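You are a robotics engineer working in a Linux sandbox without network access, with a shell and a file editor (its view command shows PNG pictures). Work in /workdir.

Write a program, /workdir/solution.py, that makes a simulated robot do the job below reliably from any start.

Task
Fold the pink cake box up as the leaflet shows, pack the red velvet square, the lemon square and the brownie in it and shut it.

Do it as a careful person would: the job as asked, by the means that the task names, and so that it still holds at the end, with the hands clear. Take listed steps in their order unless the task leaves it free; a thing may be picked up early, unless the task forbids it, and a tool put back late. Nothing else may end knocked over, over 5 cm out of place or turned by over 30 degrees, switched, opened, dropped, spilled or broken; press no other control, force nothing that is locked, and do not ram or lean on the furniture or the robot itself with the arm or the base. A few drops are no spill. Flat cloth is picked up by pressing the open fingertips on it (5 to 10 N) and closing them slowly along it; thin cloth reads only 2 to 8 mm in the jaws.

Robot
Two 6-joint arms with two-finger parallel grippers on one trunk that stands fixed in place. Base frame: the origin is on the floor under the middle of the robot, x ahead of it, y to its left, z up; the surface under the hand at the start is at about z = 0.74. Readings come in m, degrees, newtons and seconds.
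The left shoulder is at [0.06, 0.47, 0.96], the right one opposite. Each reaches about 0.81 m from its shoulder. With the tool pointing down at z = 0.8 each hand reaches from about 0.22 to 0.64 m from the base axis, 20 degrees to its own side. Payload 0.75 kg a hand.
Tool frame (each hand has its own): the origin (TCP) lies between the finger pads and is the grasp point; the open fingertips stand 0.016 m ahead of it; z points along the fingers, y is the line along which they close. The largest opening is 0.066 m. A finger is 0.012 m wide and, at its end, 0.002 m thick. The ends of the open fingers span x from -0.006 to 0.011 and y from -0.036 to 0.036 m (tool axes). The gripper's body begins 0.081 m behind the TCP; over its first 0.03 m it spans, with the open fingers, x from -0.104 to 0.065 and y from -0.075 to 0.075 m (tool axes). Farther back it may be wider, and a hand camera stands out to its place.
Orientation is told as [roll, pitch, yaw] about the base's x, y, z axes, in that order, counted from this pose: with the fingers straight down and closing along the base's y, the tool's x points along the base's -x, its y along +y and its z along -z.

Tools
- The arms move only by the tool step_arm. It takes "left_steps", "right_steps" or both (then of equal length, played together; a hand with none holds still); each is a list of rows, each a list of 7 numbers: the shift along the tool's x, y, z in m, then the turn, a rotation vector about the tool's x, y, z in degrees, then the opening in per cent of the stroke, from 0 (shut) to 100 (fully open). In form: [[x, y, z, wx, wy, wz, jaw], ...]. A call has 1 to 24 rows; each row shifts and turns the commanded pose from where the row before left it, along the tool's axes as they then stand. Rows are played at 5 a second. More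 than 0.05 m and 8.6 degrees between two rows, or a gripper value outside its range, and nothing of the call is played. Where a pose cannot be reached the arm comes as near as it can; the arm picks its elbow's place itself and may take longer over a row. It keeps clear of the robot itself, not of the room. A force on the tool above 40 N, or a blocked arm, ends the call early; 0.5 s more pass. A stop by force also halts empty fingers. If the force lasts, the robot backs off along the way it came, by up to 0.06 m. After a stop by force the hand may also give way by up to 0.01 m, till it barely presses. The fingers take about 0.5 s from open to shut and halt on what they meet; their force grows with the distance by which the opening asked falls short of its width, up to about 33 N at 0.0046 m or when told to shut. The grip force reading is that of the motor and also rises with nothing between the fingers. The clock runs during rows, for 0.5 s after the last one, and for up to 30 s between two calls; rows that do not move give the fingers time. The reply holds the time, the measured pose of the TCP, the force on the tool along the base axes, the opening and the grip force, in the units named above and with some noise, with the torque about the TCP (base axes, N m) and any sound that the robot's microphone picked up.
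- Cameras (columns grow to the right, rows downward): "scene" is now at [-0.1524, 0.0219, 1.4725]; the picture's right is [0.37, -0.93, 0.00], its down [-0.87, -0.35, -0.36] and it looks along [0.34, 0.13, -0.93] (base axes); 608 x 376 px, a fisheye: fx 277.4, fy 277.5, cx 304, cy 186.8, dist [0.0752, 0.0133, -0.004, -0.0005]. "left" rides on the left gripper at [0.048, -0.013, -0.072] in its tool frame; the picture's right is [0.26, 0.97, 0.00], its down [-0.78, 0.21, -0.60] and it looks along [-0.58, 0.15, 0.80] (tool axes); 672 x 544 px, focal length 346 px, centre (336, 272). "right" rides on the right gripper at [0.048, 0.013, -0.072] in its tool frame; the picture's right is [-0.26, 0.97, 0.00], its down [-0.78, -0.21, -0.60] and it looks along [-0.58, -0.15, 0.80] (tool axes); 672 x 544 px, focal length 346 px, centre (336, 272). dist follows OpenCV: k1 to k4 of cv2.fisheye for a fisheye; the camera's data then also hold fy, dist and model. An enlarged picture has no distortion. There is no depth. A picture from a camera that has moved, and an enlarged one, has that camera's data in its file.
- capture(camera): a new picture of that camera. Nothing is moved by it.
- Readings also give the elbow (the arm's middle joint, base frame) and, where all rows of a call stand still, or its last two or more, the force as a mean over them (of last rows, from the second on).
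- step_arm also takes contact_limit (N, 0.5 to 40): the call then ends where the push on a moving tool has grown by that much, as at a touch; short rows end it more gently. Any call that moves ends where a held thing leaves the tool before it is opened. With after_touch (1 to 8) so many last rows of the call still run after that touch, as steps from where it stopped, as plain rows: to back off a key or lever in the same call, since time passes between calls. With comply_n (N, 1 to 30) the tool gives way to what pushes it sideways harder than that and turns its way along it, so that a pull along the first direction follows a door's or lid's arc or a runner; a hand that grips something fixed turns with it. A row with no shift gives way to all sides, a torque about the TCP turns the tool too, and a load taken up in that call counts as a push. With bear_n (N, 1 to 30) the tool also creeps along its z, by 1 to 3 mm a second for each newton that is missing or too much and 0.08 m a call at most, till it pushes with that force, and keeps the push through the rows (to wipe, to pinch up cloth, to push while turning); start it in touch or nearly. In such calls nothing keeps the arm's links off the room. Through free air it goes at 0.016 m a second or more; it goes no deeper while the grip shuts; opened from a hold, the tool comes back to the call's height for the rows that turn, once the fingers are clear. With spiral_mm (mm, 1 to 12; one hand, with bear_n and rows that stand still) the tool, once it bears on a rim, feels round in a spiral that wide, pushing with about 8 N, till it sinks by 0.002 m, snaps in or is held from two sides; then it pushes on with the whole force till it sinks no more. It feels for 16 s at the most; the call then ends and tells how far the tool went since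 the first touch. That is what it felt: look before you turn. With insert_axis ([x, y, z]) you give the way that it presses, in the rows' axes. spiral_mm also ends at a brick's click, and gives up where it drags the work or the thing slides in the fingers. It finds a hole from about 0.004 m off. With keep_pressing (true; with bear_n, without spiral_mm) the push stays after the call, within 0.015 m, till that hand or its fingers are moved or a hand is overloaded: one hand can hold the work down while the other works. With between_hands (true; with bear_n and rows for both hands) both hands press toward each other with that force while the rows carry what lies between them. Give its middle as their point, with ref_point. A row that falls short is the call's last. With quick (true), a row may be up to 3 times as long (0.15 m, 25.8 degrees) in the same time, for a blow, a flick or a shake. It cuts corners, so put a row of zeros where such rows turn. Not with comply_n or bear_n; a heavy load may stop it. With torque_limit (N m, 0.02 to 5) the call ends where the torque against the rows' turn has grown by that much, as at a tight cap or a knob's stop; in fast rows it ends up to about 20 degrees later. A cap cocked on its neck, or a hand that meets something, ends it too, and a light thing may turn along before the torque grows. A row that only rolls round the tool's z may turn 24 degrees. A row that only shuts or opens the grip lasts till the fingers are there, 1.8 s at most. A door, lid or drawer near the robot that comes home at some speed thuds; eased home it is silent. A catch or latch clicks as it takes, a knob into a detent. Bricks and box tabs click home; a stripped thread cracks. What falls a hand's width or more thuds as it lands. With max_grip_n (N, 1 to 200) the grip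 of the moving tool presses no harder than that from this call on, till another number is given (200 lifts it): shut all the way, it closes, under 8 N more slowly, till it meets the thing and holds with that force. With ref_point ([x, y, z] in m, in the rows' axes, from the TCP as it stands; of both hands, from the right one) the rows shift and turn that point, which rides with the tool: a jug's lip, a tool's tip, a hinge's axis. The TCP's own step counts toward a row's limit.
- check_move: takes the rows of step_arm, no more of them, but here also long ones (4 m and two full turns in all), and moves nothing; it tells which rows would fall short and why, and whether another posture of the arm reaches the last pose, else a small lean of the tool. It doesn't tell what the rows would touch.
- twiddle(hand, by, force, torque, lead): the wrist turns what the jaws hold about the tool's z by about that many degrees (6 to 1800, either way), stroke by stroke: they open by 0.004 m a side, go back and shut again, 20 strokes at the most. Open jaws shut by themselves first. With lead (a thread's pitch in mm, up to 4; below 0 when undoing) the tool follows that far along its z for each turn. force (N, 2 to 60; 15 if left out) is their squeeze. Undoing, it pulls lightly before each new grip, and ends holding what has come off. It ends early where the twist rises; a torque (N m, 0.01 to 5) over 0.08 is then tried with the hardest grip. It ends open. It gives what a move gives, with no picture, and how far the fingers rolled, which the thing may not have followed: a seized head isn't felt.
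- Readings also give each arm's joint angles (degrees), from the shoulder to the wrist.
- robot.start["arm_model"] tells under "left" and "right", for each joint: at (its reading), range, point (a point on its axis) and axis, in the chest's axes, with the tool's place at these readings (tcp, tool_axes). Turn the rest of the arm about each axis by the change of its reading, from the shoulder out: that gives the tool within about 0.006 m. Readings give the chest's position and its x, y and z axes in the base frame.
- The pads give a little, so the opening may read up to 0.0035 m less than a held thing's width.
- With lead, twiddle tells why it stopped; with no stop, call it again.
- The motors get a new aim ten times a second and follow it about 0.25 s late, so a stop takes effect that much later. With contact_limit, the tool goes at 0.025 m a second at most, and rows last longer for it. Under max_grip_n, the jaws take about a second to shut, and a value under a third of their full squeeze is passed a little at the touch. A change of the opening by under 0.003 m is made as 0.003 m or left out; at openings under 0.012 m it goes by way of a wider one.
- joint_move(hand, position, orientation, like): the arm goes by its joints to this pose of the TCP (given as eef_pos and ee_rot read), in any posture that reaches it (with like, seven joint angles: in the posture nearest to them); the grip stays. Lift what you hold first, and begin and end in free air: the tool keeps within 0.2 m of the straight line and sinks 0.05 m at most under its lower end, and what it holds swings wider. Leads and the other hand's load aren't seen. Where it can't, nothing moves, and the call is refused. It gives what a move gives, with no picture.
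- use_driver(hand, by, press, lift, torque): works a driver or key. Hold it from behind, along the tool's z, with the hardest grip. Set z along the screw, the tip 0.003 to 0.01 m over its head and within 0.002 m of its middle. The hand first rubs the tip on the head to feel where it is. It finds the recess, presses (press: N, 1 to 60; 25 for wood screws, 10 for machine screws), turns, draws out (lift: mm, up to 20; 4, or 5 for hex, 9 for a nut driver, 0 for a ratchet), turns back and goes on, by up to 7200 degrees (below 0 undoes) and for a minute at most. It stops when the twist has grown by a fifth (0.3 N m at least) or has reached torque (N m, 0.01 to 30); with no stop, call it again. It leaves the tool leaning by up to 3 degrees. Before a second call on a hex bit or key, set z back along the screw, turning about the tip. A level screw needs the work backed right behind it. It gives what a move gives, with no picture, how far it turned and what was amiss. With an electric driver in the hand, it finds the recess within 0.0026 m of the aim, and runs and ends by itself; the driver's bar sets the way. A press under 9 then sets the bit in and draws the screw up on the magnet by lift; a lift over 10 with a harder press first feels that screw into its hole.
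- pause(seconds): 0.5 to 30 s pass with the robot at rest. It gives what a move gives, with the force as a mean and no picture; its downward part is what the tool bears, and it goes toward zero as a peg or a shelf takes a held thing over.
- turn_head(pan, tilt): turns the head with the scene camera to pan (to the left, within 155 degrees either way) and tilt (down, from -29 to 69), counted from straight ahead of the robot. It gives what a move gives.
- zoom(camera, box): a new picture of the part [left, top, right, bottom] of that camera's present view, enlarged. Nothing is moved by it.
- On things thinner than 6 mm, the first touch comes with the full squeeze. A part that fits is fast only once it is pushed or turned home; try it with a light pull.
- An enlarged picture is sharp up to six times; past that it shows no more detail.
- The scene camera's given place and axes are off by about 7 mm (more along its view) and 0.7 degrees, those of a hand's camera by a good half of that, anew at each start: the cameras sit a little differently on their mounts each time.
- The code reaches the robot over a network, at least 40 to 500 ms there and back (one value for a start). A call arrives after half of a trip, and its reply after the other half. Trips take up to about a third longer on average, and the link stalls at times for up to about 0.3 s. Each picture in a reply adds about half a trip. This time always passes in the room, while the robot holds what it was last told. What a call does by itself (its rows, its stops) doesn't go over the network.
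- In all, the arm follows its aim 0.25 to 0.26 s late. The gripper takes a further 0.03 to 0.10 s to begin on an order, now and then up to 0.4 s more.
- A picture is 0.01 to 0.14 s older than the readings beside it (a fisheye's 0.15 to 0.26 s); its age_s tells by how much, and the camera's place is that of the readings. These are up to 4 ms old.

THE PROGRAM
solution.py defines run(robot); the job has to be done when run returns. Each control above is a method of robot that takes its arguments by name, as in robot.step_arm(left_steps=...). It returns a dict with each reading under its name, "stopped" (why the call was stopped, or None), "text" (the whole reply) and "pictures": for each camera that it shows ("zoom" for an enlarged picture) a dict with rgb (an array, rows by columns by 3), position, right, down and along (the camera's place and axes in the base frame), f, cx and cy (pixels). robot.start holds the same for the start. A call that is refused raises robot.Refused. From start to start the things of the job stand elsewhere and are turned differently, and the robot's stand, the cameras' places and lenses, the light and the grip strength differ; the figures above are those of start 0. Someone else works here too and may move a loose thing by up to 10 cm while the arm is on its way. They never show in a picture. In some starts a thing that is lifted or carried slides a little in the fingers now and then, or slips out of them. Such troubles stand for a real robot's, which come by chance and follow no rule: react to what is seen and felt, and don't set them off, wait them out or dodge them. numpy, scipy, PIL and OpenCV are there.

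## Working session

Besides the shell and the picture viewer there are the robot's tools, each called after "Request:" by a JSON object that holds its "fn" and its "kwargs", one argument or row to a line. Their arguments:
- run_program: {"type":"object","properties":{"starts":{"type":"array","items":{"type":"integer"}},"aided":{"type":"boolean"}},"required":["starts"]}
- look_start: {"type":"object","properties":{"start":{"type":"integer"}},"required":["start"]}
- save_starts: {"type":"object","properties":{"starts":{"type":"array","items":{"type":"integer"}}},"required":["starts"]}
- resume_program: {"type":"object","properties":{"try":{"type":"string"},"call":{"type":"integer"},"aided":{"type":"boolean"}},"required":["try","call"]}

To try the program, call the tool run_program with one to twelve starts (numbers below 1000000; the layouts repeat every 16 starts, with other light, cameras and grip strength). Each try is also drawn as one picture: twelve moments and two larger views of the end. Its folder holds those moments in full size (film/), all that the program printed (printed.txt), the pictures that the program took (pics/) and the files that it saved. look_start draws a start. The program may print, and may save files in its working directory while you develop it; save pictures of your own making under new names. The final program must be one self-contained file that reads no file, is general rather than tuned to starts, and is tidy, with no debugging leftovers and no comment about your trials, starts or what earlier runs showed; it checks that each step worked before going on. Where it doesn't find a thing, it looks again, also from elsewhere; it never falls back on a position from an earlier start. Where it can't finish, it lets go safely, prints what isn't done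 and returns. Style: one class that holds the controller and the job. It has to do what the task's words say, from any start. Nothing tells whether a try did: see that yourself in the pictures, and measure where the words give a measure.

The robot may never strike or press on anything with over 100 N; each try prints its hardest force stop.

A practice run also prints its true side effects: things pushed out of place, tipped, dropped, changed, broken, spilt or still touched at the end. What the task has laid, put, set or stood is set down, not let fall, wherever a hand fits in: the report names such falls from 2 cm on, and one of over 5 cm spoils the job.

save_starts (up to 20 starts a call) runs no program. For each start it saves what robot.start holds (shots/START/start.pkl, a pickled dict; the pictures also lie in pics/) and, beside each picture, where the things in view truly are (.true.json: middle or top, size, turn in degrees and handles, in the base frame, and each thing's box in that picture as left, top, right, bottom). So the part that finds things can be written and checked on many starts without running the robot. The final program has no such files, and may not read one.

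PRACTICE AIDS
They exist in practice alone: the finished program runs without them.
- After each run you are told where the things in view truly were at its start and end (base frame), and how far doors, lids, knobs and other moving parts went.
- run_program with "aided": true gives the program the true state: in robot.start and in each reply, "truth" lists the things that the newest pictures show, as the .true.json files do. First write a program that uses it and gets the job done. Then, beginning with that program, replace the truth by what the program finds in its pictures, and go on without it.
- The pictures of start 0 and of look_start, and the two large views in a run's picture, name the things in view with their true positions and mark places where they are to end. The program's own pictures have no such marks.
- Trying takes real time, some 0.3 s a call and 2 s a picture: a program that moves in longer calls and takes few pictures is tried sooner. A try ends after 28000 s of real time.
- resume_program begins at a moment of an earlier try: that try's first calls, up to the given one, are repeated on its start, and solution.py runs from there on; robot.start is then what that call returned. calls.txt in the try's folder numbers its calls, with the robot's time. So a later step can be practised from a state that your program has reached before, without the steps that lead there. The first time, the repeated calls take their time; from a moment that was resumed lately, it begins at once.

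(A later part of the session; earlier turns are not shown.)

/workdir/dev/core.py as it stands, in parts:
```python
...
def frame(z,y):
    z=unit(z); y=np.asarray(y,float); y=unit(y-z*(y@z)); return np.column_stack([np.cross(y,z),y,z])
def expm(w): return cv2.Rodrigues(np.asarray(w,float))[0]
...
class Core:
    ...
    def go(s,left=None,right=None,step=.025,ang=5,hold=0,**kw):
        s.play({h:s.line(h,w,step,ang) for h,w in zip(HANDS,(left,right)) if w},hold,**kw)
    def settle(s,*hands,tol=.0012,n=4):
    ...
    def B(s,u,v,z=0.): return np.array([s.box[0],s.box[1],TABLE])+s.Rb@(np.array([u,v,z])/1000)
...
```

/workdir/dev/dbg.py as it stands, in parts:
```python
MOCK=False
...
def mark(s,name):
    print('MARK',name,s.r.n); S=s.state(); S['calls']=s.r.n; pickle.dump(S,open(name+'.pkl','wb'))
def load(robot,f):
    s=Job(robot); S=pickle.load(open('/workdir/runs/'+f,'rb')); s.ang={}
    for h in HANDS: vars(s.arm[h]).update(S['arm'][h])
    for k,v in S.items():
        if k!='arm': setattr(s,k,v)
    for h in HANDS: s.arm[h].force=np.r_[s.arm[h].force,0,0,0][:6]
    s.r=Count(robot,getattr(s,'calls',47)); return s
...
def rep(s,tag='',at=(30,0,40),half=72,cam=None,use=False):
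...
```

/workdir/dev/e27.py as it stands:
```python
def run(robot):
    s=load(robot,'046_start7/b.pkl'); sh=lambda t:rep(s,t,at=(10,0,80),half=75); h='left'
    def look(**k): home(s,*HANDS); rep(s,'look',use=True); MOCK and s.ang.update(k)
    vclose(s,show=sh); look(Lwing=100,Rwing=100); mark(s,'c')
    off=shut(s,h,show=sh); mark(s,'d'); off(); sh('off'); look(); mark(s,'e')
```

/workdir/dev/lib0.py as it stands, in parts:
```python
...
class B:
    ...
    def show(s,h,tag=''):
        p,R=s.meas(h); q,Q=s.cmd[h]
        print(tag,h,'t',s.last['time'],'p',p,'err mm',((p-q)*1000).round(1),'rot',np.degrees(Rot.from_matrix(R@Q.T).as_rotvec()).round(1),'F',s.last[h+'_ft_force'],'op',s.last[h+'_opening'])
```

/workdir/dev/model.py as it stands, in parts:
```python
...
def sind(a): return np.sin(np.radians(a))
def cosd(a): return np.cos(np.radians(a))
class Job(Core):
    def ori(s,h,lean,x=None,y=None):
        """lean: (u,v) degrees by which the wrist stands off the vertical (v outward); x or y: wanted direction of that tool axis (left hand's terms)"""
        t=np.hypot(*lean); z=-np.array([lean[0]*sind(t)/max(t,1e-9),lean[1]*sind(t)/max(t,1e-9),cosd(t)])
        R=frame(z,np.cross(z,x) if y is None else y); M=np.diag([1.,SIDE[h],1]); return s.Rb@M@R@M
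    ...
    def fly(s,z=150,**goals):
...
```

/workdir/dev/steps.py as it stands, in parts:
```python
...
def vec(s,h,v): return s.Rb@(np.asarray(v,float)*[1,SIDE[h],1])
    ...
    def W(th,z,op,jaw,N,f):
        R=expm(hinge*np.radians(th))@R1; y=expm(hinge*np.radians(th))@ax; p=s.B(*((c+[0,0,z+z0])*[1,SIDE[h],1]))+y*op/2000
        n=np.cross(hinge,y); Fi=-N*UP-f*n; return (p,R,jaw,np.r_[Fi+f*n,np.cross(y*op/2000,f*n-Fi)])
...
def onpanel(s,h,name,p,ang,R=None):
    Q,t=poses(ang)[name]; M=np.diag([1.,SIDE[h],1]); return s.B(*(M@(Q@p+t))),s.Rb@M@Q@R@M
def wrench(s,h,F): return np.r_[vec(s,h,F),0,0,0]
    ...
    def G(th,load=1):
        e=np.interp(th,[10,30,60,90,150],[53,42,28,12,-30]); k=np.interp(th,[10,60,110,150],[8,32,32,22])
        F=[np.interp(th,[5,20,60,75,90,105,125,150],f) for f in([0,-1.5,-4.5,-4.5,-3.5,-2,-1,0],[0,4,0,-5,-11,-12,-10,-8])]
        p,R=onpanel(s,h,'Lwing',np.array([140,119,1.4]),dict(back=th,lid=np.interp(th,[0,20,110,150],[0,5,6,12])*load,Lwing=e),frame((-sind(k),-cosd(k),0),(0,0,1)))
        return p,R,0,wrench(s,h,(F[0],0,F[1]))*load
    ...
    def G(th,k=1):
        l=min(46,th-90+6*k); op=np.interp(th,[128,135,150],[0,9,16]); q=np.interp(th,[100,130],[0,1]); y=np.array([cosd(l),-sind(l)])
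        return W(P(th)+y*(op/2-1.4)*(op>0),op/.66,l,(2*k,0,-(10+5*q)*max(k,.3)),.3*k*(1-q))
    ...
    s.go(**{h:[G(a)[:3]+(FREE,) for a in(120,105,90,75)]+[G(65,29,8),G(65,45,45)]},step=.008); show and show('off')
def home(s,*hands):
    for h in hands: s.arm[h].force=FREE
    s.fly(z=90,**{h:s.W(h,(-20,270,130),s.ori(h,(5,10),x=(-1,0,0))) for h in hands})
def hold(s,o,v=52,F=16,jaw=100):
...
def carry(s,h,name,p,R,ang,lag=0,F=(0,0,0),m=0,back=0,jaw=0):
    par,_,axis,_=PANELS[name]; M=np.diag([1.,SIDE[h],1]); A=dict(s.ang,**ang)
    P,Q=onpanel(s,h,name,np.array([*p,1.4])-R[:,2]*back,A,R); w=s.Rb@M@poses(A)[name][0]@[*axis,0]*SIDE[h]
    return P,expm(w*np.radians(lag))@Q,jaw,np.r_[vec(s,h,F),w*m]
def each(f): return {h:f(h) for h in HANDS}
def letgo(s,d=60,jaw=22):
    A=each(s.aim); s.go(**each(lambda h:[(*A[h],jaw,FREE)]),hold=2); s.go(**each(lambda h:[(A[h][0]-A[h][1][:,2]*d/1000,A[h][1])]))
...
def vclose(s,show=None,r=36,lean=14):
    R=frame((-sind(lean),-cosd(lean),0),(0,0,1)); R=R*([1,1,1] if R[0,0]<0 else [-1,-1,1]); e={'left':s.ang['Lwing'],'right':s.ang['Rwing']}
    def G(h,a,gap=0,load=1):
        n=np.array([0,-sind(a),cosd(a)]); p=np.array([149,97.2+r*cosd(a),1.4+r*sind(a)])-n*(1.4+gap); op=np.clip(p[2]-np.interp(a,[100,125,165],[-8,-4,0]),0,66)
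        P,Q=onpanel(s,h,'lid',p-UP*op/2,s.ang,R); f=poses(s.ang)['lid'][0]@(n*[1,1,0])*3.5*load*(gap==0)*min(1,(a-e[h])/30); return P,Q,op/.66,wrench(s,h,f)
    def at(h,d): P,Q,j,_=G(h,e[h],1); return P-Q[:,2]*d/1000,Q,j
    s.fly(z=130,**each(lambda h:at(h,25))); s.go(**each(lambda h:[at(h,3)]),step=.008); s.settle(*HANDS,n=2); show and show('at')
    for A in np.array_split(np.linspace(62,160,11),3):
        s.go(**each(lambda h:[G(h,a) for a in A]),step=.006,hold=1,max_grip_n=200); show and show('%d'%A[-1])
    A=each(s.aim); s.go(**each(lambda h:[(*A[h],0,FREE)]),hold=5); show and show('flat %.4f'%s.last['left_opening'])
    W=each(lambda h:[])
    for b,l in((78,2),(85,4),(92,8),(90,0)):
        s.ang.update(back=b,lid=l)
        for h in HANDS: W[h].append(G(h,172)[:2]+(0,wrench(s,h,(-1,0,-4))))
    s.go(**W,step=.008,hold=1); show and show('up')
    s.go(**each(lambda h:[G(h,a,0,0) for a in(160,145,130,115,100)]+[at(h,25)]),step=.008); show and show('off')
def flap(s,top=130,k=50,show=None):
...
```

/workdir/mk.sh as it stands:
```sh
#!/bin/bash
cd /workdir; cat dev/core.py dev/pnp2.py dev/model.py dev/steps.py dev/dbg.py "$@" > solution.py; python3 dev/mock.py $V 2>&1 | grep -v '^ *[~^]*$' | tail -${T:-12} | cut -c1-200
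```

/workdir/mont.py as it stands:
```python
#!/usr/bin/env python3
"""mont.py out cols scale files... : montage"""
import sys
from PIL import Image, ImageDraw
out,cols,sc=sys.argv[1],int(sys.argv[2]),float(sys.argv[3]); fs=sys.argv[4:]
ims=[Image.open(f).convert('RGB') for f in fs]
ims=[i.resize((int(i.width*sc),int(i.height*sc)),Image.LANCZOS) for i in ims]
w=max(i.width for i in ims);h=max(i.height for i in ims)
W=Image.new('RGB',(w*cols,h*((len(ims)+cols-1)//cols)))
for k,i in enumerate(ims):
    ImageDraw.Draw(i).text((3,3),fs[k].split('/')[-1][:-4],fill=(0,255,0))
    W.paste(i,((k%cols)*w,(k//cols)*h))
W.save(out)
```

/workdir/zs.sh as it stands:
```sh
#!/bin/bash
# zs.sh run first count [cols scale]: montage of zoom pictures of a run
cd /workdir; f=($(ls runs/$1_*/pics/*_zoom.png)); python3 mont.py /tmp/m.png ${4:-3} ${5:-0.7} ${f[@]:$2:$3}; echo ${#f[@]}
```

View /tmp/m.png

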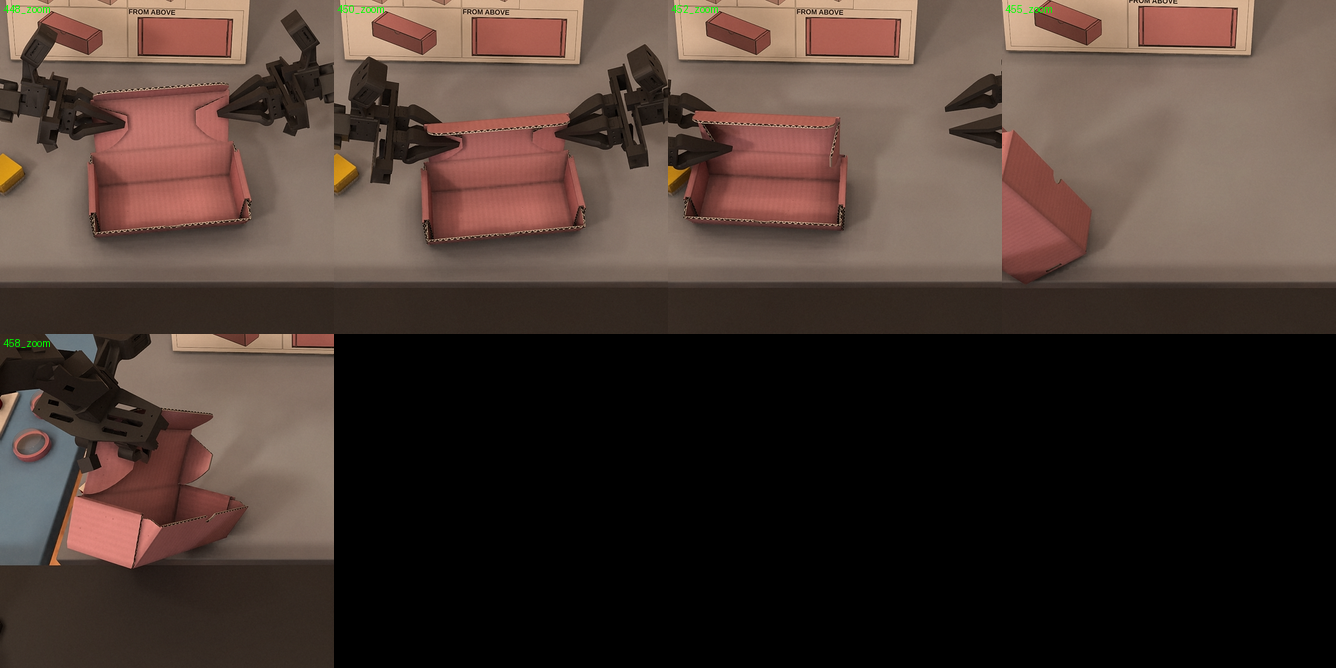

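```bash
cd /workdir && python3 - <<'EOF'
p='dev/steps.py'; t=open(p).read()
t=t.replace("""    s.go(**each(lambda h:[G(h,a,0,0) for a in(160,145,130,115,100)]+[at(h,25)]),step=.008); show and show('off')""",
"""    O=lambda h,v,d:onpanel(s,h,'lid',np.array([149,v,d]),s.ang,R)
    s.go(**each(lambda h:[O(h,63,10)+(40,FREE),O(h,68,25)+(100,)]),step=.004,hold=2); show and show('open'); s.go(**each(lambda h:[O(h,135,25)]),step=.015); show and show('off')""")
t=t.replace("((78,2),(85,4),(92,8),(90,0))","((76,6),(83,12),(90,20),(90,10),(89,2))").replace("wrench(s,h,(-1,0,-4))","wrench(s,h,(-1,0,-6))")
t=t.replace("""def home(s,*hands):
    for h in hands: s.arm[h].force=FREE
    s.fly(z=90,**{h:s.W(h,(-20,270,130),s.ori(h,(5,10),x=(-1,0,0))) for h in hands})""","""def home(s,*hands):
    for h in hands: s.arm[h].force=FREE
    s.fly(z=90,**{h:s.W(h,(-20,270,130),s.ori(h,(5,10),x=(-1,0,0)),s.arm[h].jaw) for h in hands})""")
open(p,'w').write(t)
EOF
sed -i 's/vclose(s,show=sh); look/vclose(s,show=lambda t:t[0] in "uo" and sh(t)); look/' dev/e27.py; T=1 ./mk.sh dev/e27.py
```

```text
RuntimeError: unreachable left 0.026 [  36.   36.  119.  129.   61. -173.]
```

Request:
{"fn": "resume_program", "kwargs": {
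  "try": "046_start7",
  "call": 368,
  "aided": true
}}

```text
start 7: the program crashed; ended at 633 s after 9 calls; force stops 0; side effects: cake box lid is still touched; cake box right dust is still touched; cake box left dust is still touched; picture: runs/048_start7/film.png
truly, at the start (base frame, m): pink cake box middle [0.347, -0.011, 0.741], turned -82.0 degrees; red velvet square middle [0.338, 0.334, 0.755], turned 145.0 degrees; pink cake box inside top [0.351, -0.011, 0.743], turned -82.0 degrees; lemon square middle [0.418, 0.264, 0.754], turned 124.0 degrees; brownie middle [0.433, -0.307, 0.752], turned -84.0 degrees; pink cake box front wall middle [0.275, -0.021, 0.741], turned to -0.0 degrees (shut 90.0, open 0.0); pink cake box right front ear middle [0.294, -0.144, 0.741], turned to -0.0 degrees (shut 90.0, open 0.0); pink cake box right outer wall middle [0.367, -0.147, 0.741], turned to -0.0 degrees (shut 90.0, open 0.0); pink cake box right wall top middle [0.371, -0.179, 0.741], turned to -0.0 degrees (shut 90.0, open 0.0); pink cake box back wall middle [0.42, -0.001, 0.741], turned to -0.0 degrees (shut 90.0, open 0.0); pink cake box right back ear middle [0.436, -0.124, 0.741], turned to 0.0 degrees (shut 90.0, open 0.0); pink cake box left front ear middle [0.259, 0.101, 0.741], turned to -0.0 degrees (shut 90.0, open 0.0); pink cake box right inner wall middle [0.376, -0.211, 0.741], turned to 0.0 degrees (shut 90.0, open 0.0); pink cake box left outer wall middle [0.328, 0.125, 0.741], turned to -0.0 degrees (shut 90.0, open 0.0); pink cake box left back ear middle [0.401, 0.121, 0.741], turned to 0.0 degrees (shut 90.0, open 0.0); pink cake box lid middle [0.491, 0.009, 0.741], turned to -0.0 degrees (shut 90.0, open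 0.0)
truly, at the end (base frame, m): pink cake box middle [0.354, -0.016, 0.742], turned -84.0 degrees; red velvet square middle [0.338, 0.334, 0.755], turned 145.0 degrees; pink cake box inside top [0.358, -0.016, 0.743], turned -84.0 degrees; lemon square middle [0.399, 0.245, 0.754], turned 142.0 degrees; brownie middle [0.433, -0.307, 0.752], turned -84.0 degrees; pink cake box left lid wing middle [0.421, 0.068, 0.836], turned to 172.0 degrees (shut 90.0, open 0.0); pink cake box right lid wing middle [0.439, -0.084, 0.836], turned to 172.0 degrees (shut 90.0, open 0.0); pink cake box lid middle [0.433, -0.007, 0.836], turned to 0.3 degrees (shut 90.0, open 0.0); pink cake box left back ear middle [0.378, 0.092, 0.774], turned to 88.9 degrees (shut 90.0, open 0.0); pink cake box tuck flap middle [0.433, -0.007, 0.896], turned to 54.1 degrees (shut 90.0, open 0.0); pink cake box right back ear middle [0.402, -0.117, 0.774], turned to 88.9 degrees (shut 90.0, open 0.0); pink cake box left wall top middle [0.342, 0.089, 0.8], turned to 93.6 degrees (shut 90.0, open 0.0); pink cake box right wall top middle [0.366, -0.121, 0.8], turned to 90.0 degrees (shut 90.0, open 0.0); pink cake box left inner wall middle [0.343, 0.085, 0.771], turned to 85.7 degrees (shut 90.0, open 0.0); pink cake box left outer wall middle [0.342, 0.092, 0.771], turned to 89.1 degrees (shut 90.0, open 0.0); pink cake box back wall middle [0.408, -0.01, 0.769], turned to 69.4 degrees (shut 90.0, open 0.0)
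truly, parts that move: pink cake box front wall turns from 90 (shut) to 0 (open) degrees: -0 at the start, -0 to -0 on the way, -0 at the end; pink cake box right front ear turns from 90 (shut) to 0 (open) degrees: -0 at the start, -0 to 88.9 on the way, 88.9 at the end; pink cake box right outer wall turns from 90 (shut) to 0 (open) degrees: -0 at the start, -0 to 89.1 on the way, 89.1 at the end; pink cake box right wall top turns from 90 (shut) to 0 (open) degrees: -0 at the start, -0 to 90 on the way, 90 at the end; pink cake box back wall turns from 90 (shut) to 0 (open) degrees: -0 at the start, -0 to 69.4 on the way, 69.4 at the end; pink cake box right back ear turns from 90 (shut) to 0 (open) degrees: 0 at the start, 0 to 88.9 on the way, 88.9 at the end; pink cake box left front ear turns from 90 (shut) to 0 (open) degrees: -0 at the start, -0 to 88.9 on the way, 88.9 at the end; pink cake box right inner wall turns from 90 (shut) to 0 (open) degrees: 0 at the start, 0 to 89.3 on the way, 89.3 at the end
Traceback (most recent call last):
  File "solution.py", line 612, in run
    vclose(s,show=lambda t:t[0] in "uo" and sh(t)); look(Lwing=100,Rwing=100); mark(s,'c')
    ~~~~~~^^^^^^^^^^^^^^^^^^^^^^^^^^^^^^^^^^^^^^^^
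  File "solution.py", line 469, in vclose
    s.go(**W,step=.008,hold=1); show and show('up')
    ~~~~^^^^^^^^^^^^^^^^^^^^^^
  File "solution.py", line 98, in go
    s.play({h:s.line(h,w,step,ang) for h,w in zip(HANDS,(left,right)) if w},hold,**kw)
              ~~~~~~^^^^^^^^^^^^^^
  File "solution.py", line 70, in line
    if e>.003: raise RuntimeError(f'unreachable {h} {e:.3f} {np.degrees(q).round(0)}')
               ^^^^^^^^^^^^^^^^^^^^^^^^^^^^^^^^^^^^^^^^^^^^^^^^^^^^^^^^^^^^^^^^^^^^^^^
RuntimeError: unreachable left 0.026 [  36.   36.  119.  129.   61. -173.]
```

```bash
cd /workdir && ./zs.sh 048 1 12 4 0.55
```

```text
1Traceback (most recent call last):
  File "/workdir/mont.py", line 8, in <module>
    w=max(i.width for i in ims);h=max(i.height for i in ims)
ValueError: max() iterable argument is empty
```

View /tmp/m.png

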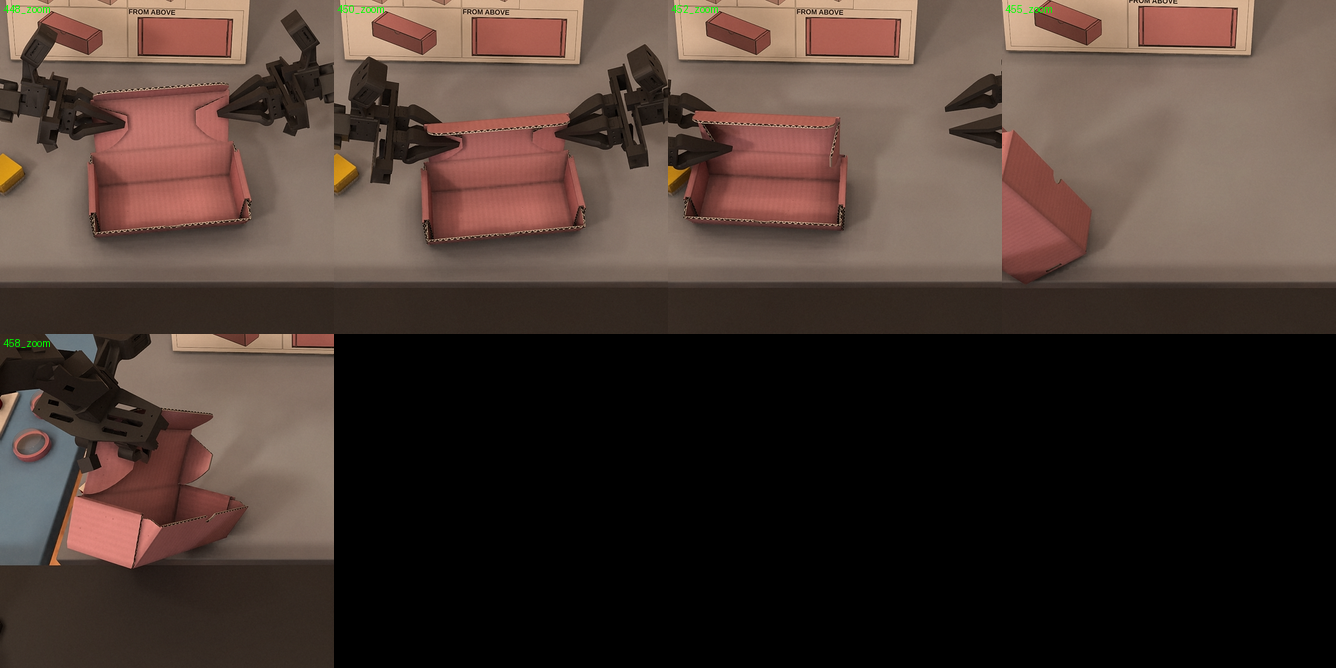

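```bash
cd /workdir && sed -i 's/((76,6),(83,12),(90,20),(90,10),(89,2))/((76,8),(83,12),(90,11),(89,2))/' dev/steps.py; T=4 ./mk.sh dev/e27.py
```

```text
CLEAR left body-flap 0 mm @ go:98 < shut:511 < run:613
CLEAR left body-lid 6 mm @ go:98 < <lambda>:511 < run:613
CLEAR left body-flap 0 mm @ go:98 < <lambda>:511 < run:613
CLEAR left body-flap 1 mm @ fly:245 < home:334 < look:611
```

Request:
{"fn": "resume_program", "kwargs": {
  "try": "046_start7",
  "call": 368,
  "aided": true
}}

```text
start 7: the program ran to its end; ended at 677 s after 37 calls; force stops 0; side effects: none; picture: runs/049_start7/film.png
truly, at the start (base frame, m): pink cake box middle [0.347, -0.011, 0.741], turned -82.0 degrees; red velvet square middle [0.338, 0.334, 0.755], turned 145.0 degrees; pink cake box inside top [0.351, -0.011, 0.743], turned -82.0 degrees; lemon square middle [0.418, 0.264, 0.754], turned 124.0 degrees; brownie middle [0.433, -0.307, 0.752], turned -84.0 degrees; pink cake box front wall middle [0.275, -0.021, 0.741], turned to -0.0 degrees (shut 90.0, open 0.0); pink cake box right front ear middle [0.294, -0.144, 0.741], turned to -0.0 degrees (shut 90.0, open 0.0); pink cake box right outer wall middle [0.367, -0.147, 0.741], turned to -0.0 degrees (shut 90.0, open 0.0); pink cake box right wall top middle [0.371, -0.179, 0.741], turned to -0.0 degrees (shut 90.0, open 0.0); pink cake box back wall middle [0.42, -0.001, 0.741], turned to -0.0 degrees (shut 90.0, open 0.0); pink cake box right back ear middle [0.436, -0.124, 0.741], turned to 0.0 degrees (shut 90.0, open 0.0); pink cake box left front ear middle [0.259, 0.101, 0.741], turned to -0.0 degrees (shut 90.0, open 0.0); pink cake box right inner wall middle [0.376, -0.211, 0.741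], turned to 0.0 degrees (shut 90.0, open 0.0); pink cake box left outer wall middle [0.328, 0.125, 0.741], turned to -0.0 degrees (shut 90.0, open 0.0); pink cake box left back ear middle [0.401, 0.121, 0.741], turned to 0.0 degrees (shut 90.0, open 0.0); pink cake box lid middle [0.491, 0.009, 0.741], turned to -0.0 degrees (shut 90.0, open 0.0)
truly, at the end (base frame, m): pink cake box middle [0.345, 0.006, 0.741], turned -85.0 degrees; red velvet square middle [0.338, 0.334, 0.755], turned 145.0 degrees; lemon square middle [0.399, 0.245, 0.754], turned 142.0 degrees; brownie middle [0.433, -0.307, 0.752], turned -84.0 degrees; pink cake box left wall top middle [0.336, 0.111, 0.8], turned to 87.3 degrees (shut 90.0, open 0.0); pink cake box right wall top middle [0.354, -0.099, 0.8], turned to 87.2 degrees (shut 90.0, open 0.0); pink cake box right lid wing middle [0.35, -0.087, 0.808], turned to 99.8 degrees (shut 90.0, open 0.0); pink cake box left lid wing middle [0.334, 0.099, 0.808], turned to 100.6 degrees (shut 90.0, open 0.0); pink cake box right outer wall middle [0.355, -0.102, 0.771], turned to 89.5 degrees (shut 90.0, open 0.0); pink cake box left outer wall middle [0.336, 0.114, 0.771], turned to 89.5 degrees (shut 90.0, open 0.0); pink cake box right inner wall middle [0.354, -0.095, 0.772], turned to 92.0 degrees (shut 90.0, open 0.0); pink cake box left back ear middle [0.361, 0.113, 0.768], turned to 89.3 degrees (shut 90.0, open 0.0); pink cake box left inner wall middle [0.337, 0.107, 0.772], turned to 92.0 degrees (shut 90.0, open 0.0); pink cake box right front ear middle [0.294, -0.104, 0.77], turned to 88.9 degrees (shut 90.0, open 0.0); butter cube middle [0.315, -0.433, 0.757], turned -85.0 degrees; pink cake box left front ear middle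 [0.276, 0.106, 0.77], turned to 88.9 degrees (shut 90.0, open 0.0)
truly, parts that move: pink cake box front wall turns from 90 (shut) to 0 (open) degrees: -0 at the start, -0 to 63.5 on the way, 25.1 at the end; pink cake box right front ear turns from 90 (shut) to 0 (open) degrees: -0 at the start, -0 to 89.1 on the way, 88.9 at the end; pink cake box right outer wall turns from 90 (shut) to 0 (open) degrees: -0 at the start, -0 to 89.5 on the way, 89.5 at the end; pink cake box right wall top turns from 90 (shut) to 0 (open) degrees: -0 at the start, -0 to 90 on the way, 87.2 at the end; pink cake box back wall turns from 90 (shut) to 0 (open) degrees: -0 at the start, -0 to 91.4 on the way, 91.3 at the end; pink cake box right back ear turns from 90 (shut) to 0 (open) degrees: 0 at the start, 0 to 89.3 on the way, 89.3 at the end; pink cake box left front ear turns from 90 (shut) to 0 (open) degrees: -0 at the start, -0 to 89.1 on the way, 88.9 at the end; pink cake box right inner wall turns from 90 (shut) to 0 (open) degrees: 0 at the start, 0 to 92 on the way, 92 at the end
up | back77 lid16 flap54 Lbear89 Lwing172 Ltop90 Linner89 Rbear89 Rwing172 Router89 Rtop90 Rinner90 | d -15.2 9.1 0.1 tilt 0 | l-4,0,-2 F-7,6,16 r-7,-3,-10 F-9,-4,10
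open | lid7 Lwing101 Ltop88 Linner91 Rwing100 Rtop88 Rinner91 | d -1.1 16.3 -1.0 tilt 0 | l1,-1,1 F9,-5,-10 r-1,1,2 F10,6,-9
off | front63 back88 Lfear89 Louter90 | d -1.9 16.3 -0.6 tilt 0 | l3,-1,-1 F10,-5,-10 r2,1,2 F11,5,-9
look | Rfear89 | d -1.8 16.3 -0.5 tilt 0 | l2,-1,4 F12,-6,-1 r1,2,4 F12,6,-2
MARK c 387
at |  | d 0.2 0.1 0.1 tilt 0 | l0,1,-2 F-12,14,-2 r0,2,4 F9,3,-3
6 | lid14 flap99 | d 0.5 0.9 -0.1 tilt 0 | l0,1,-2 F12,-15,5 r0,1,4 F7,2,-2
35 | back91 lid41 flap96 | d 2.6 1.7 -0.8 tilt 0 | l-3,3,-6 F8,-13,2 r0,2,5 F6,1,-3
64 | front51 lid76 flap70 | d 4.7 2.7 -0.7 tilt 0 | l-6,3,-10 F1,-3,11 r0,2,5 F5,2,-3
down | front30 lid88 flap45 | d 2.2 2.6 -1.9 tilt 0 | l2,4,0 F8,-7,5 r0,2,5 F4,1,-2
press | front25 lid92 flap38 | d 2.2 3.3 -2.0 tilt 0 | l2,5,-2 F5,-5,35 r0,2,5 F5,0,-2
MARK d 401
off | lid52 flap50 | d -9.1 -0.7 0.9 tilt 0 | l0,1,0 F0,1,-7 r0,2,6 F3,1,-2
look |  | d -9.1 -0.7 0.9 tilt 0 | l3,-2,5 F10,-6,-4 r1,0,1 F-8,-5,1
MARK e 405
```

```bash
cd /workdir && ./zs.sh 049 1 12 4 0.55
```

```text
13
```

View /tmp/m.png

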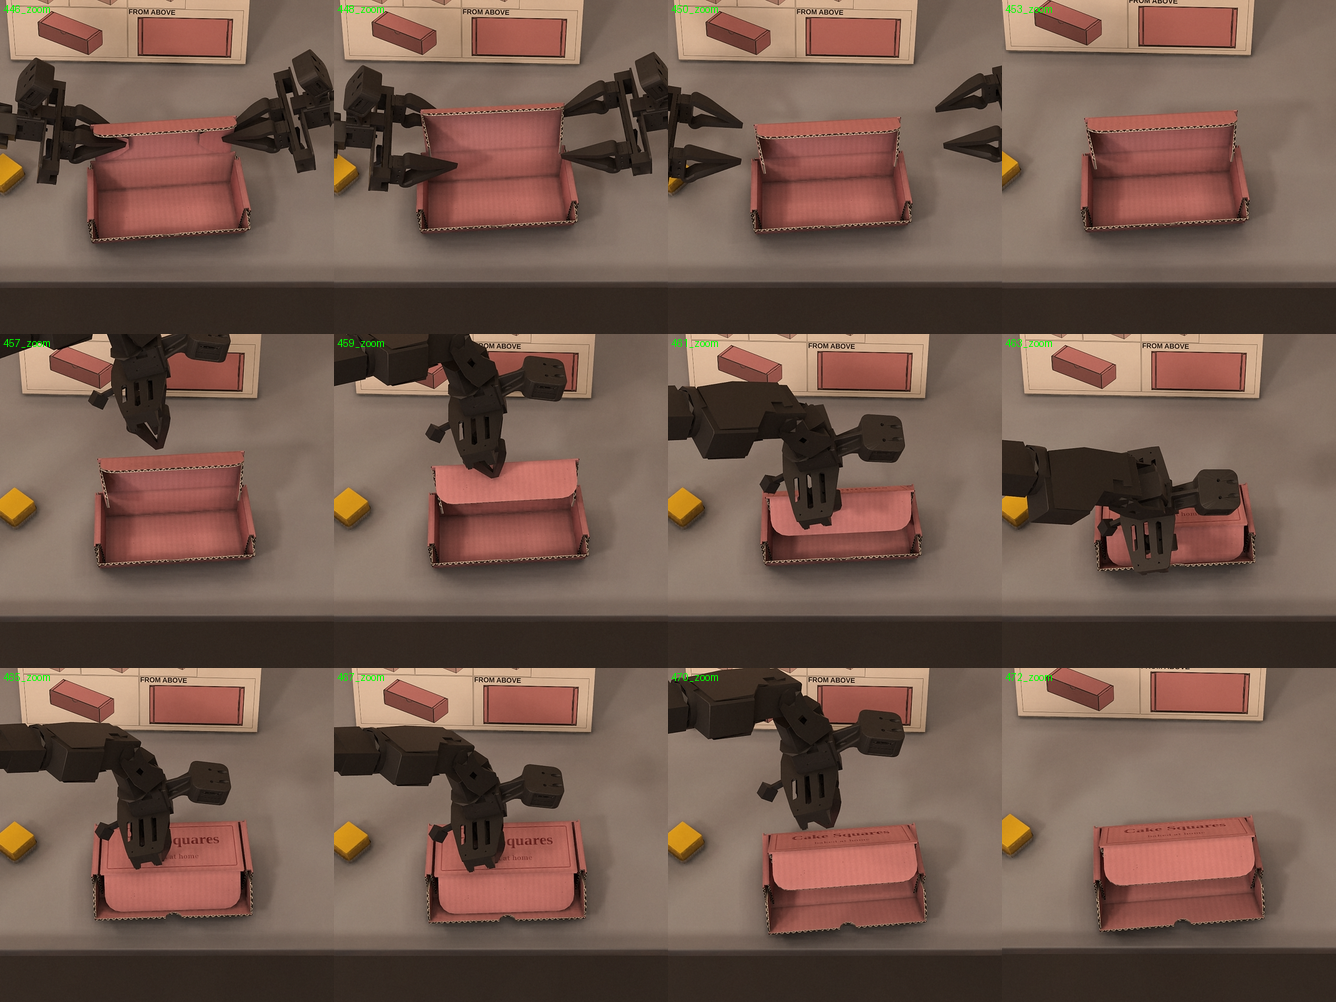

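```bash
cd /workdir && cat >> dev/steps.py <<'EOF'
def shut(s,h,g=1,V=45,show=None):
    D=lambda a:np.array([-sind(a),0,cosd(a)]); a0=s.ang['flap']; o=HANDS[h=='left']; t0=s.ang['back']+s.ang['lid']-90
    Rt=lambda tilt:expm(-vec(s,h,(0,1,0))*SIDE[h]*np.radians(tilt))@s.ori(h,(0,22),y=(g,0,0))
    def G(th,phi,tilt,gap=0,F=0):
        ridge=np.array([44,V,59.4])+84.2*D(th); f=ridge+26*D(th+phi)+(1.4+gap)*D(th+phi-90); y=D(tilt-90); n=D(th-90)
        op=np.clip((1.4+gap-(f-ridge)@n)/(y@n),0,64)
        return s.B(*((f+y*op/2+[0,0,2])*[1,SIDE[h],1])),Rt(tilt),op/.66,wrench(s,h,(0,0,-F))
    def P(th,tilt,jaw,F,gap=0):
        p=np.array([44,V,59.4])+np.interp(th,[64,85],[48,66])*D(th)+(3.5+gap)*D(th-90)-D(tilt-90)*jaw*.33
        return s.B(*(p*[1,SIDE[h],1])),Rt(tilt),jaw,wrench(s,h,(0,0,-F))
    def Wall(a,gap=0,F=0):
        n=np.array([sind(a),0,cosd(a)]); return s.W(o,np.array([-44-42*cosd(a),60,1.4+42*sind(a)])-n*(1.4+gap),s.ori(o,(-18,35),x=(-1,0,0)),0,(1,0,0))+(wrench(s,o,(F,0,0)),)
    s.fly(z=185,**{h:G(t0,a0,-5,12)[:3]}); s.fly(z=90,**{o:Wall(s.ang['front'],20)[:3]}); s.settle(h,o,n=2)
    s.go(**{h:[G(t0,a0+10,-5,0,2),G(t0+2,88,-5,0,5),G(t0+4,100,-3,0,7)]},step=.006,hold=1)
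    s.go(**{o:[Wall(s.ang['front']),Wall(80,0,2)]},step=.005,hold=1); show and show('wall')
    for A in([(a,104,a*.3,0,5) for a in(20,35,45)],[(a,104,a*.33,0,4) for a in(55,64)]):
        s.go(**{h:[G(*a) for a in A]},step=.006,hold=1); show and show('%d'%A[-1][0])
    s.go(**{h:[P(66,8,75,4),P(72,-8,50,5),P(80,-8,20,6),P(90,-4,0,10)]},step=.005,hold=1); show and show('down')
    s.go(**{o:[Wall(91,0,6)]},step=.003,hold=2); show and show('wall')
    s.go(**{h:[P(92,-4,0,18)]},hold=3); show and show('press'); mark(s,'d')
    s.go(**{o:[Wall(88),Wall(85,20)]},step=.005); show and show('B off')
    s.go(**{h:[P(90,-4,0,0),P(90,-4,0,0,15),P(90,-4,0,0,80)]},step=.006); show and show('off')
EOF
cat > dev/e27.py <<'EOF'
def run(robot):
    s=load(robot,'049_start7/c.pkl'); sh=lambda t:rep(s,t,at=(0,0,60),half=65); h='left'
    def look(**k): home(s,*HANDS); rep(s,'look',use=True); MOCK and s.ang.update(k)
    shut(s,h,show=sh); look(); mark(s,'e')
EOF
T=14 ./mk.sh dev/e27.py
```

```text
CLEAR right platform -6 mm @ go:98 < shut:552 < run:634
CLEAR right j4(deg) 8 mm @ go:98 < shut:552 < run:634
CLEAR left body-flap 0 mm @ go:98 < shut:555 < run:634
CLEAR left body-lid 3 mm @ go:98 < shut:555 < run:634
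CLEAR right j4(deg) 8 mm @ go:98 < shut:556 < run:634
CLEAR left body-lid 3 mm @ go:98 < shut:557 < run:634
CLEAR left body-flap 0 mm @ go:98 < shut:557 < run:634
CLEAR right j4(deg) 8 mm @ go:98 < shut:558 < run:634
CLEAR right platform 3 mm @ go:98 < shut:558 < run:634
CLEAR left body-lid 3 mm @ go:98 < shut:559 < run:634
CLEAR left body-flap 0 mm @ go:98 < shut:559 < run:634
CLEAR right platform 3 mm @ go:98 < shut:559 < run:634
CLEAR left body-flap 0 mm @ fly:245 < home:334 < look:633
CLEAR right j4(deg) 3 mm @ fly:245 < home:334 < look:633
```

```bash
cd /workdir && python3 - <<'EOF'
p='dev/steps.py'; t=open(p).read()
t=t.replace("np.array([-44-42*cosd(a),60,1.4+42*sind(a)])-n*(1.4+gap),s.ori(o,(-18,35),x=(-1,0,0))","np.array([-44-45*cosd(a),60,1.4+45*sind(a)])-n*(4+gap),s.ori(o,(-2,38),x=(-1,0,0))")
open(p,'w').write(t)
EOF
T=24 ./mk.sh dev/e27.py | grep -v 'left body'
```

```text
mock ok 13 calls
CLEAR right body-front 4 mm @ fly:245 < shut:550 < run:634
```

Request:
{"fn": "resume_program", "kwargs": {
  "try": "049_start7",
  "call": 387,
  "aided": true
}}

```text
start 7: the program ran to its end; ended at 686 s after 24 calls; force stops 0; side effects: none; picture: runs/050_start7/film.png
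truly, at the start (base frame, m): pink cake box middle [0.347, -0.011, 0.741], turned -82.0 degrees; red velvet square middle [0.338, 0.334, 0.755], turned 145.0 degrees; pink cake box inside top [0.351, -0.011, 0.743], turned -82.0 degrees; lemon square middle [0.418, 0.264, 0.754], turned 124.0 degrees; brownie middle [0.433, -0.307, 0.752], turned -84.0 degrees; pink cake box front wall middle [0.275, -0.021, 0.741], turned to -0.0 degrees (shut 90.0, open 0.0); pink cake box right front ear middle [0.294, -0.144, 0.741], turned to -0.0 degrees (shut 90.0, open 0.0); pink cake box right outer wall middle [0.367, -0.147, 0.741], turned to -0.0 degrees (shut 90.0, open 0.0); pink cake box right wall top middle [0.371, -0.179, 0.741], turned to -0.0 degrees (shut 90.0, open 0.0); pink cake box back wall middle [0.42, -0.001, 0.741], turned to -0.0 degrees (shut 90.0, open 0.0); pink cake box right back ear middle [0.436, -0.124, 0.741], turned to 0.0 degrees (shut 90.0, open 0.0); pink cake box left front ear middle [0.259, 0.101, 0.741], turned to -0.0 degrees (shut 90.0, open 0.0); pink cake box right inner wall middle [0.376, -0.211, 0.741], turned to 0.0 degrees (shut 90.0, open 0.0); pink cake box left outer wall middle [0.328, 0.125, 0.741], turned to -0.0 degrees (shut 90.0, open 0.0); pink cake box left back ear middle [0.401, 0.121, 0.741], turned to 0.0 degrees (shut 90.0, open 0.0); pink cake box lid middle [0.491, 0.009, 0.741], turned to -0.0 degrees (shut 90.0, open 0.0)
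truly, at the end (base frame, m): pink cake box middle [0.432, 0.02, 0.741], turned -92.0 degrees; red velvet square middle [0.338, 0.334, 0.755], turned 145.0 degrees; pink cake box inside top [0.436, 0.02, 0.743], turned -92.0 degrees; lemon square middle [0.399, 0.245, 0.754], turned 142.0 degrees; brownie middle [0.433, -0.307, 0.752], turned -84.0 degrees; pink cake box left front ear middle [0.397, 0.126, 0.774], turned to 89.1 degrees (shut 90.0, open 0.0); pink cake box left wall top middle [0.435, 0.125, 0.8], turned to 87.3 degrees (shut 90.0, open 0.0); pink cake box left lid wing middle [0.435, 0.113, 0.819], turned to 100.6 degrees (shut 90.0, open 0.0); butter cube middle [0.315, -0.433, 0.757], turned -85.0 degrees; pink cake box right wall top middle [0.429, -0.085, 0.8], turned to 87.3 degrees (shut 90.0, open 0.0); pink cake box left outer wall middle [0.435, 0.128, 0.771], turned to 89.5 degrees (shut 90.0, open 0.0); pink cake box right front ear middle [0.39, -0.084, 0.774], turned to 89.1 degrees (shut 90.0, open 0.0); pink cake box right lid wing middle [0.43, -0.074, 0.819], turned to 99.8 degrees (shut 90.0, open 0.0); pink cake box left inner wall middle [0.435, 0.121, 0.772], turned to 91.9 degrees (shut 90.0, open 0.0); pink cake box right outer wall middle [0.429, -0.089, 0.771], turned to 89.5 degrees (shut 90.0, open 0.0); pink cake box right inner wall middle [0.429, -0.082, 0.772], turned to 92.0 degrees (shut 90.0, open 0.0)
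truly, parts that move: pink cake box front wall turns from 90 (shut) to 0 (open) degrees: -0 at the start, -0 to 64.5 on the way, 64.5 at the end; pink cake box right front ear turns from 90 (shut) to 0 (open) degrees: -0 at the start, -0 to 89.1 on the way, 89.1 at the end; pink cake box right outer wall turns from 90 (shut) to 0 (open) degrees: -0 at the start, -0 to 89.5 on the way, 89.5 at the end; pink cake box right wall top turns from 90 (shut) to 0 (open) degrees: -0 at the start, -0 to 90 on the way, 87.3 at the end; pink cake box back wall turns from 90 (shut) to 0 (open) degrees: -0 at the start, -0 to 88.4 on the way, 88.4 at the end; pink cake box right back ear turns from 90 (shut) to 0 (open) degrees: 0 at the start, 0 to 89.3 on the way, 89.3 at the end; pink cake box left front ear turns from 90 (shut) to 0 (open) degrees: -0 at the start, -0 to 89.1 on the way, 89.1 at the end; pink cake box right inner wall turns from 90 (shut) to 0 (open) degrees: 0 at the start, 0 to 92 on the way, 92 at the end
wall | front64 back91 lid16 flap73 Lwing101 Ltop87 Rfear89 Rbear89 Rwing100 Router90 Rtop87 Rinner92 | d 18.7 5.2 4.5 tilt 0 | l0,2,7 F5,-4,5 r5,-3,3 F-9,-8,4
45 | lid57 flap66 Lfear89 | d 32.9 9.7 4.9 tilt 0 | l-3,0,-3 F0,-2,8 r7,-3,2 F-6,-6,4
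64 | lid71 flap60 | d 39.5 10.5 3.5 tilt 0 | l-1,0,-4 F1,-2,9 r7,-2,3 F-5,-4,4
down | flap64 Linner92 | d 71.3 11.1 -3.5 tilt 0 | l0,7,-6 F6,-6,1 r8,-2,3 F-4,-5,3
wall |  | d 71.3 11.1 -3.5 tilt 0 | l-1,7,-6 F5,-6,0 r21,-9,3 F-8,-8,5
press | lid50 | d 77.3 12.6 -5.6 tilt 0 | l-8,17,-30 F0,-2,5 r21,-8,4 F-7,-7,3
MARK d 405
B off | Louter90 | d 77.3 13.1 -5.7 tilt 0 | l-8,17,-31 F0,-1,4 r0,1,2 F6,8,-8
off | lid38 | d 77.3 12.8 -5.6 tilt 0 | l-2,0,-2 F0,1,-8 r-1,0,2 F5,6,-8
look |  | d 77.3 13.0 -5.6 tilt 0 | l2,-2,4 F11,-6,-3 r0,-2,4 F0,0,-8
MARK e 411
```

```bash
cd /workdir && ./zs.sh 050 1 9 3 0.6
```

```text
10
```

View /tmp/m.png

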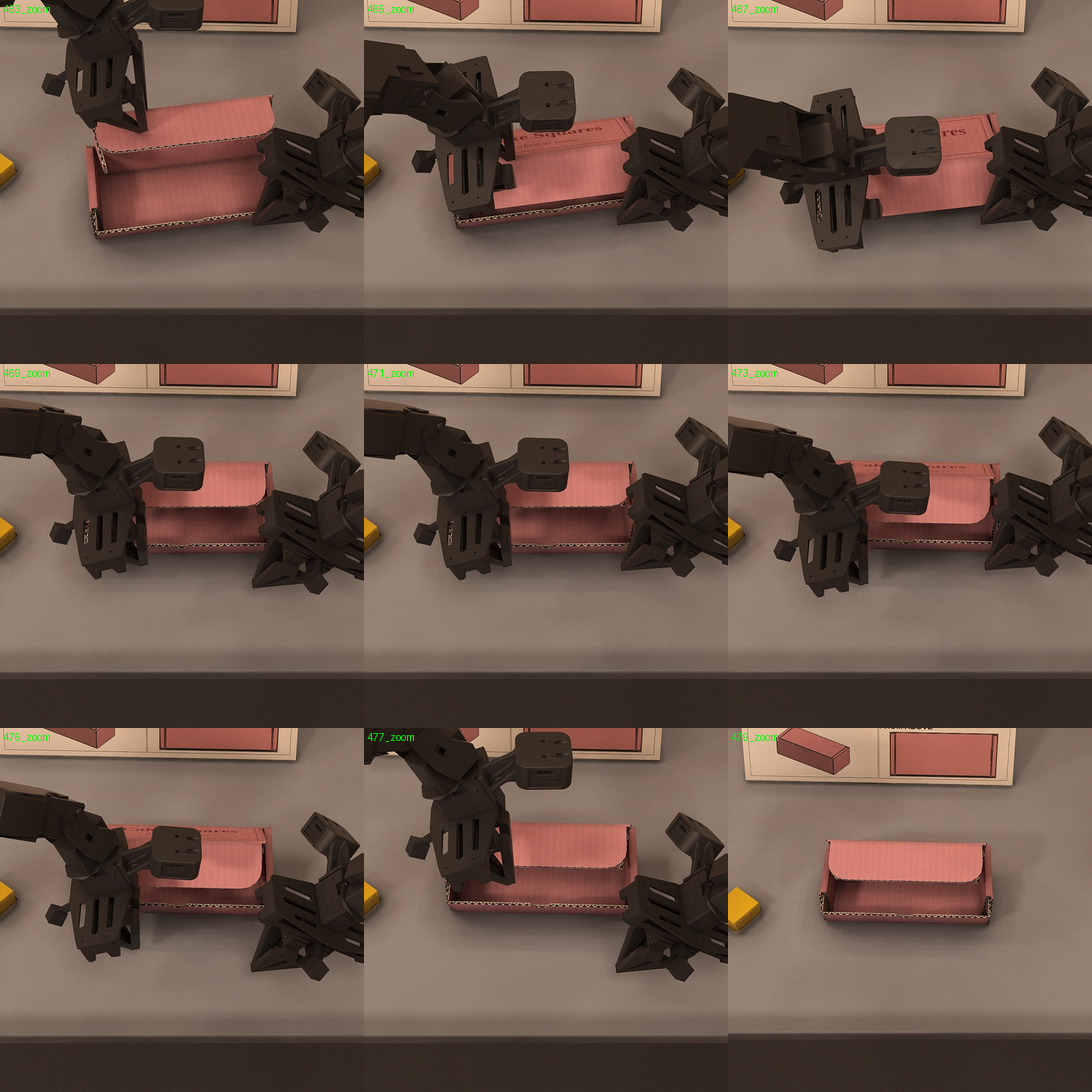

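```bash
cd /workdir && cat >> dev/steps.py <<'EOF'
def standfront(s,to=88,show=None):
    R=frame((cosd(25),-sind(25),0),(0,0,1)); a0=s.ang['front']
    G=lambda h,a,*k,**kw:carry(s,h,'front',(-79,62),R,dict(front=a),*k,**kw)
    s.fly(z=110,**each(lambda h:G(h,a0,10,back=38,jaw=45)[:3])); s.go(**each(lambda h:[G(h,a0,5,jaw=45)]),step=.01,hold=1); s.settle(*HANDS,n=2)
    s.go(**each(lambda h:[G(h,a0)]),hold=5,max_grip_n=30); show and show('grip')
    s.go(**each(lambda h:[G(h,a0+5,3,(0,0,-3),.05),G(h,to-8,5,(0,0,-5),.15),G(h,to,6,(0,0,-5),.18)]),step=.005,ang=3,hold=2); show and show('up')
    s.go(**each(lambda h:[G(h,to-3,0,(0,0,-2))])); letgo(s,45); show and show('off')
EOF
cat > dev/e27.py <<'EOF'
def run(robot):
    s=load(robot,'049_start7/c.pkl'); sh=lambda t:rep(s,t,at=(0,0,60),half=65); h='left'
    def look(**k): home(s,*HANDS); rep(s,'look',use=True); MOCK and s.ang.update(k)
    standfront(s,show=sh); look(front=84); mark(s,'a')
    shut(s,h,show=sh); look(); mark(s,'e')
EOF
sed -i "s/s.go(\*\*{o:\[Wall(s.ang\['front'\]),Wall(80,0,2)\]},step=.005,hold=1)/s.go(**{o:[Wall(s.ang['front'],1)]},step=.005,hold=1)/" dev/steps.py; T=34 ./mk.sh dev/e27.py | grep -v 'left body.*shut'
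```

```text
CLEAR left j4(deg) 9 mm @ go:98 < standfront:563 < run:641
CLEAR right j4(deg) 5 mm @ go:98 < standfront:563 < run:641
CLEAR hands 2 mm @ go:98 < standfront:563 < run:641
CLEAR right platform 2 mm @ go:98 < standfront:563 < run:641
CLEAR hands 2 mm @ go:98 < standfront:564 < run:641
CLEAR left platform -13 mm @ go:98 < standfront:564 < run:641
CLEAR right platform -5 mm @ go:98 < standfront:564 < run:641
CLEAR right j4(deg) 9 mm @ go:98 < standfront:564 < run:641
CLEAR hands 2 mm @ go:98 < standfront:565 < run:641
CLEAR left platform -8 mm @ go:98 < standfront:565 < run:641
CLEAR left j4(deg) 8 mm @ go:98 < standfront:565 < run:641
CLEAR right platform -1 mm @ go:98 < standfront:565 < run:641
CLEAR right j4(deg) 5 mm @ go:98 < standfront:565 < run:641
CLEAR left body-flap 0 mm @ go:98 < standfront:565 < run:641
CLEAR right body-flap 0 mm @ go:98 < standfront:565 < run:641
CLEAR left body-Lwing 1 mm @ go:98 < standfront:565 < run:641
CLEAR right body-Rwing 1 mm @ go:98 < standfront:565 < run:641
CLEAR left body-lid 0 mm @ go:98 < standfront:565 < run:641
CLEAR right body-lid 0 mm @ go:98 < standfront:565 < run:641
CLEAR hands 2 mm @ go:98 < standfront:566 < run:641
CLEAR left body-flap 0 mm @ go:98 < standfront:566 < run:641
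CLEAR left body-Lwing 2 mm @ go:98 < standfront:566 < run:641
CLEAR right body-flap 0 mm @ go:98 < standfront:566 < run:641
CLEAR right body-Rwing 2 mm @ go:98 < standfront:566 < run:641
CLEAR hands 2 mm @ go:98 < letgo:444 < standfront:566
CLEAR left body-flap 0 mm @ go:98 < letgo:444 < standfront:566
CLEAR right body-flap 0 mm @ go:98 < letgo:444 < standfront:566
CLEAR left body-flap 0 mm @ fly:245 < home:334 < look:640
```

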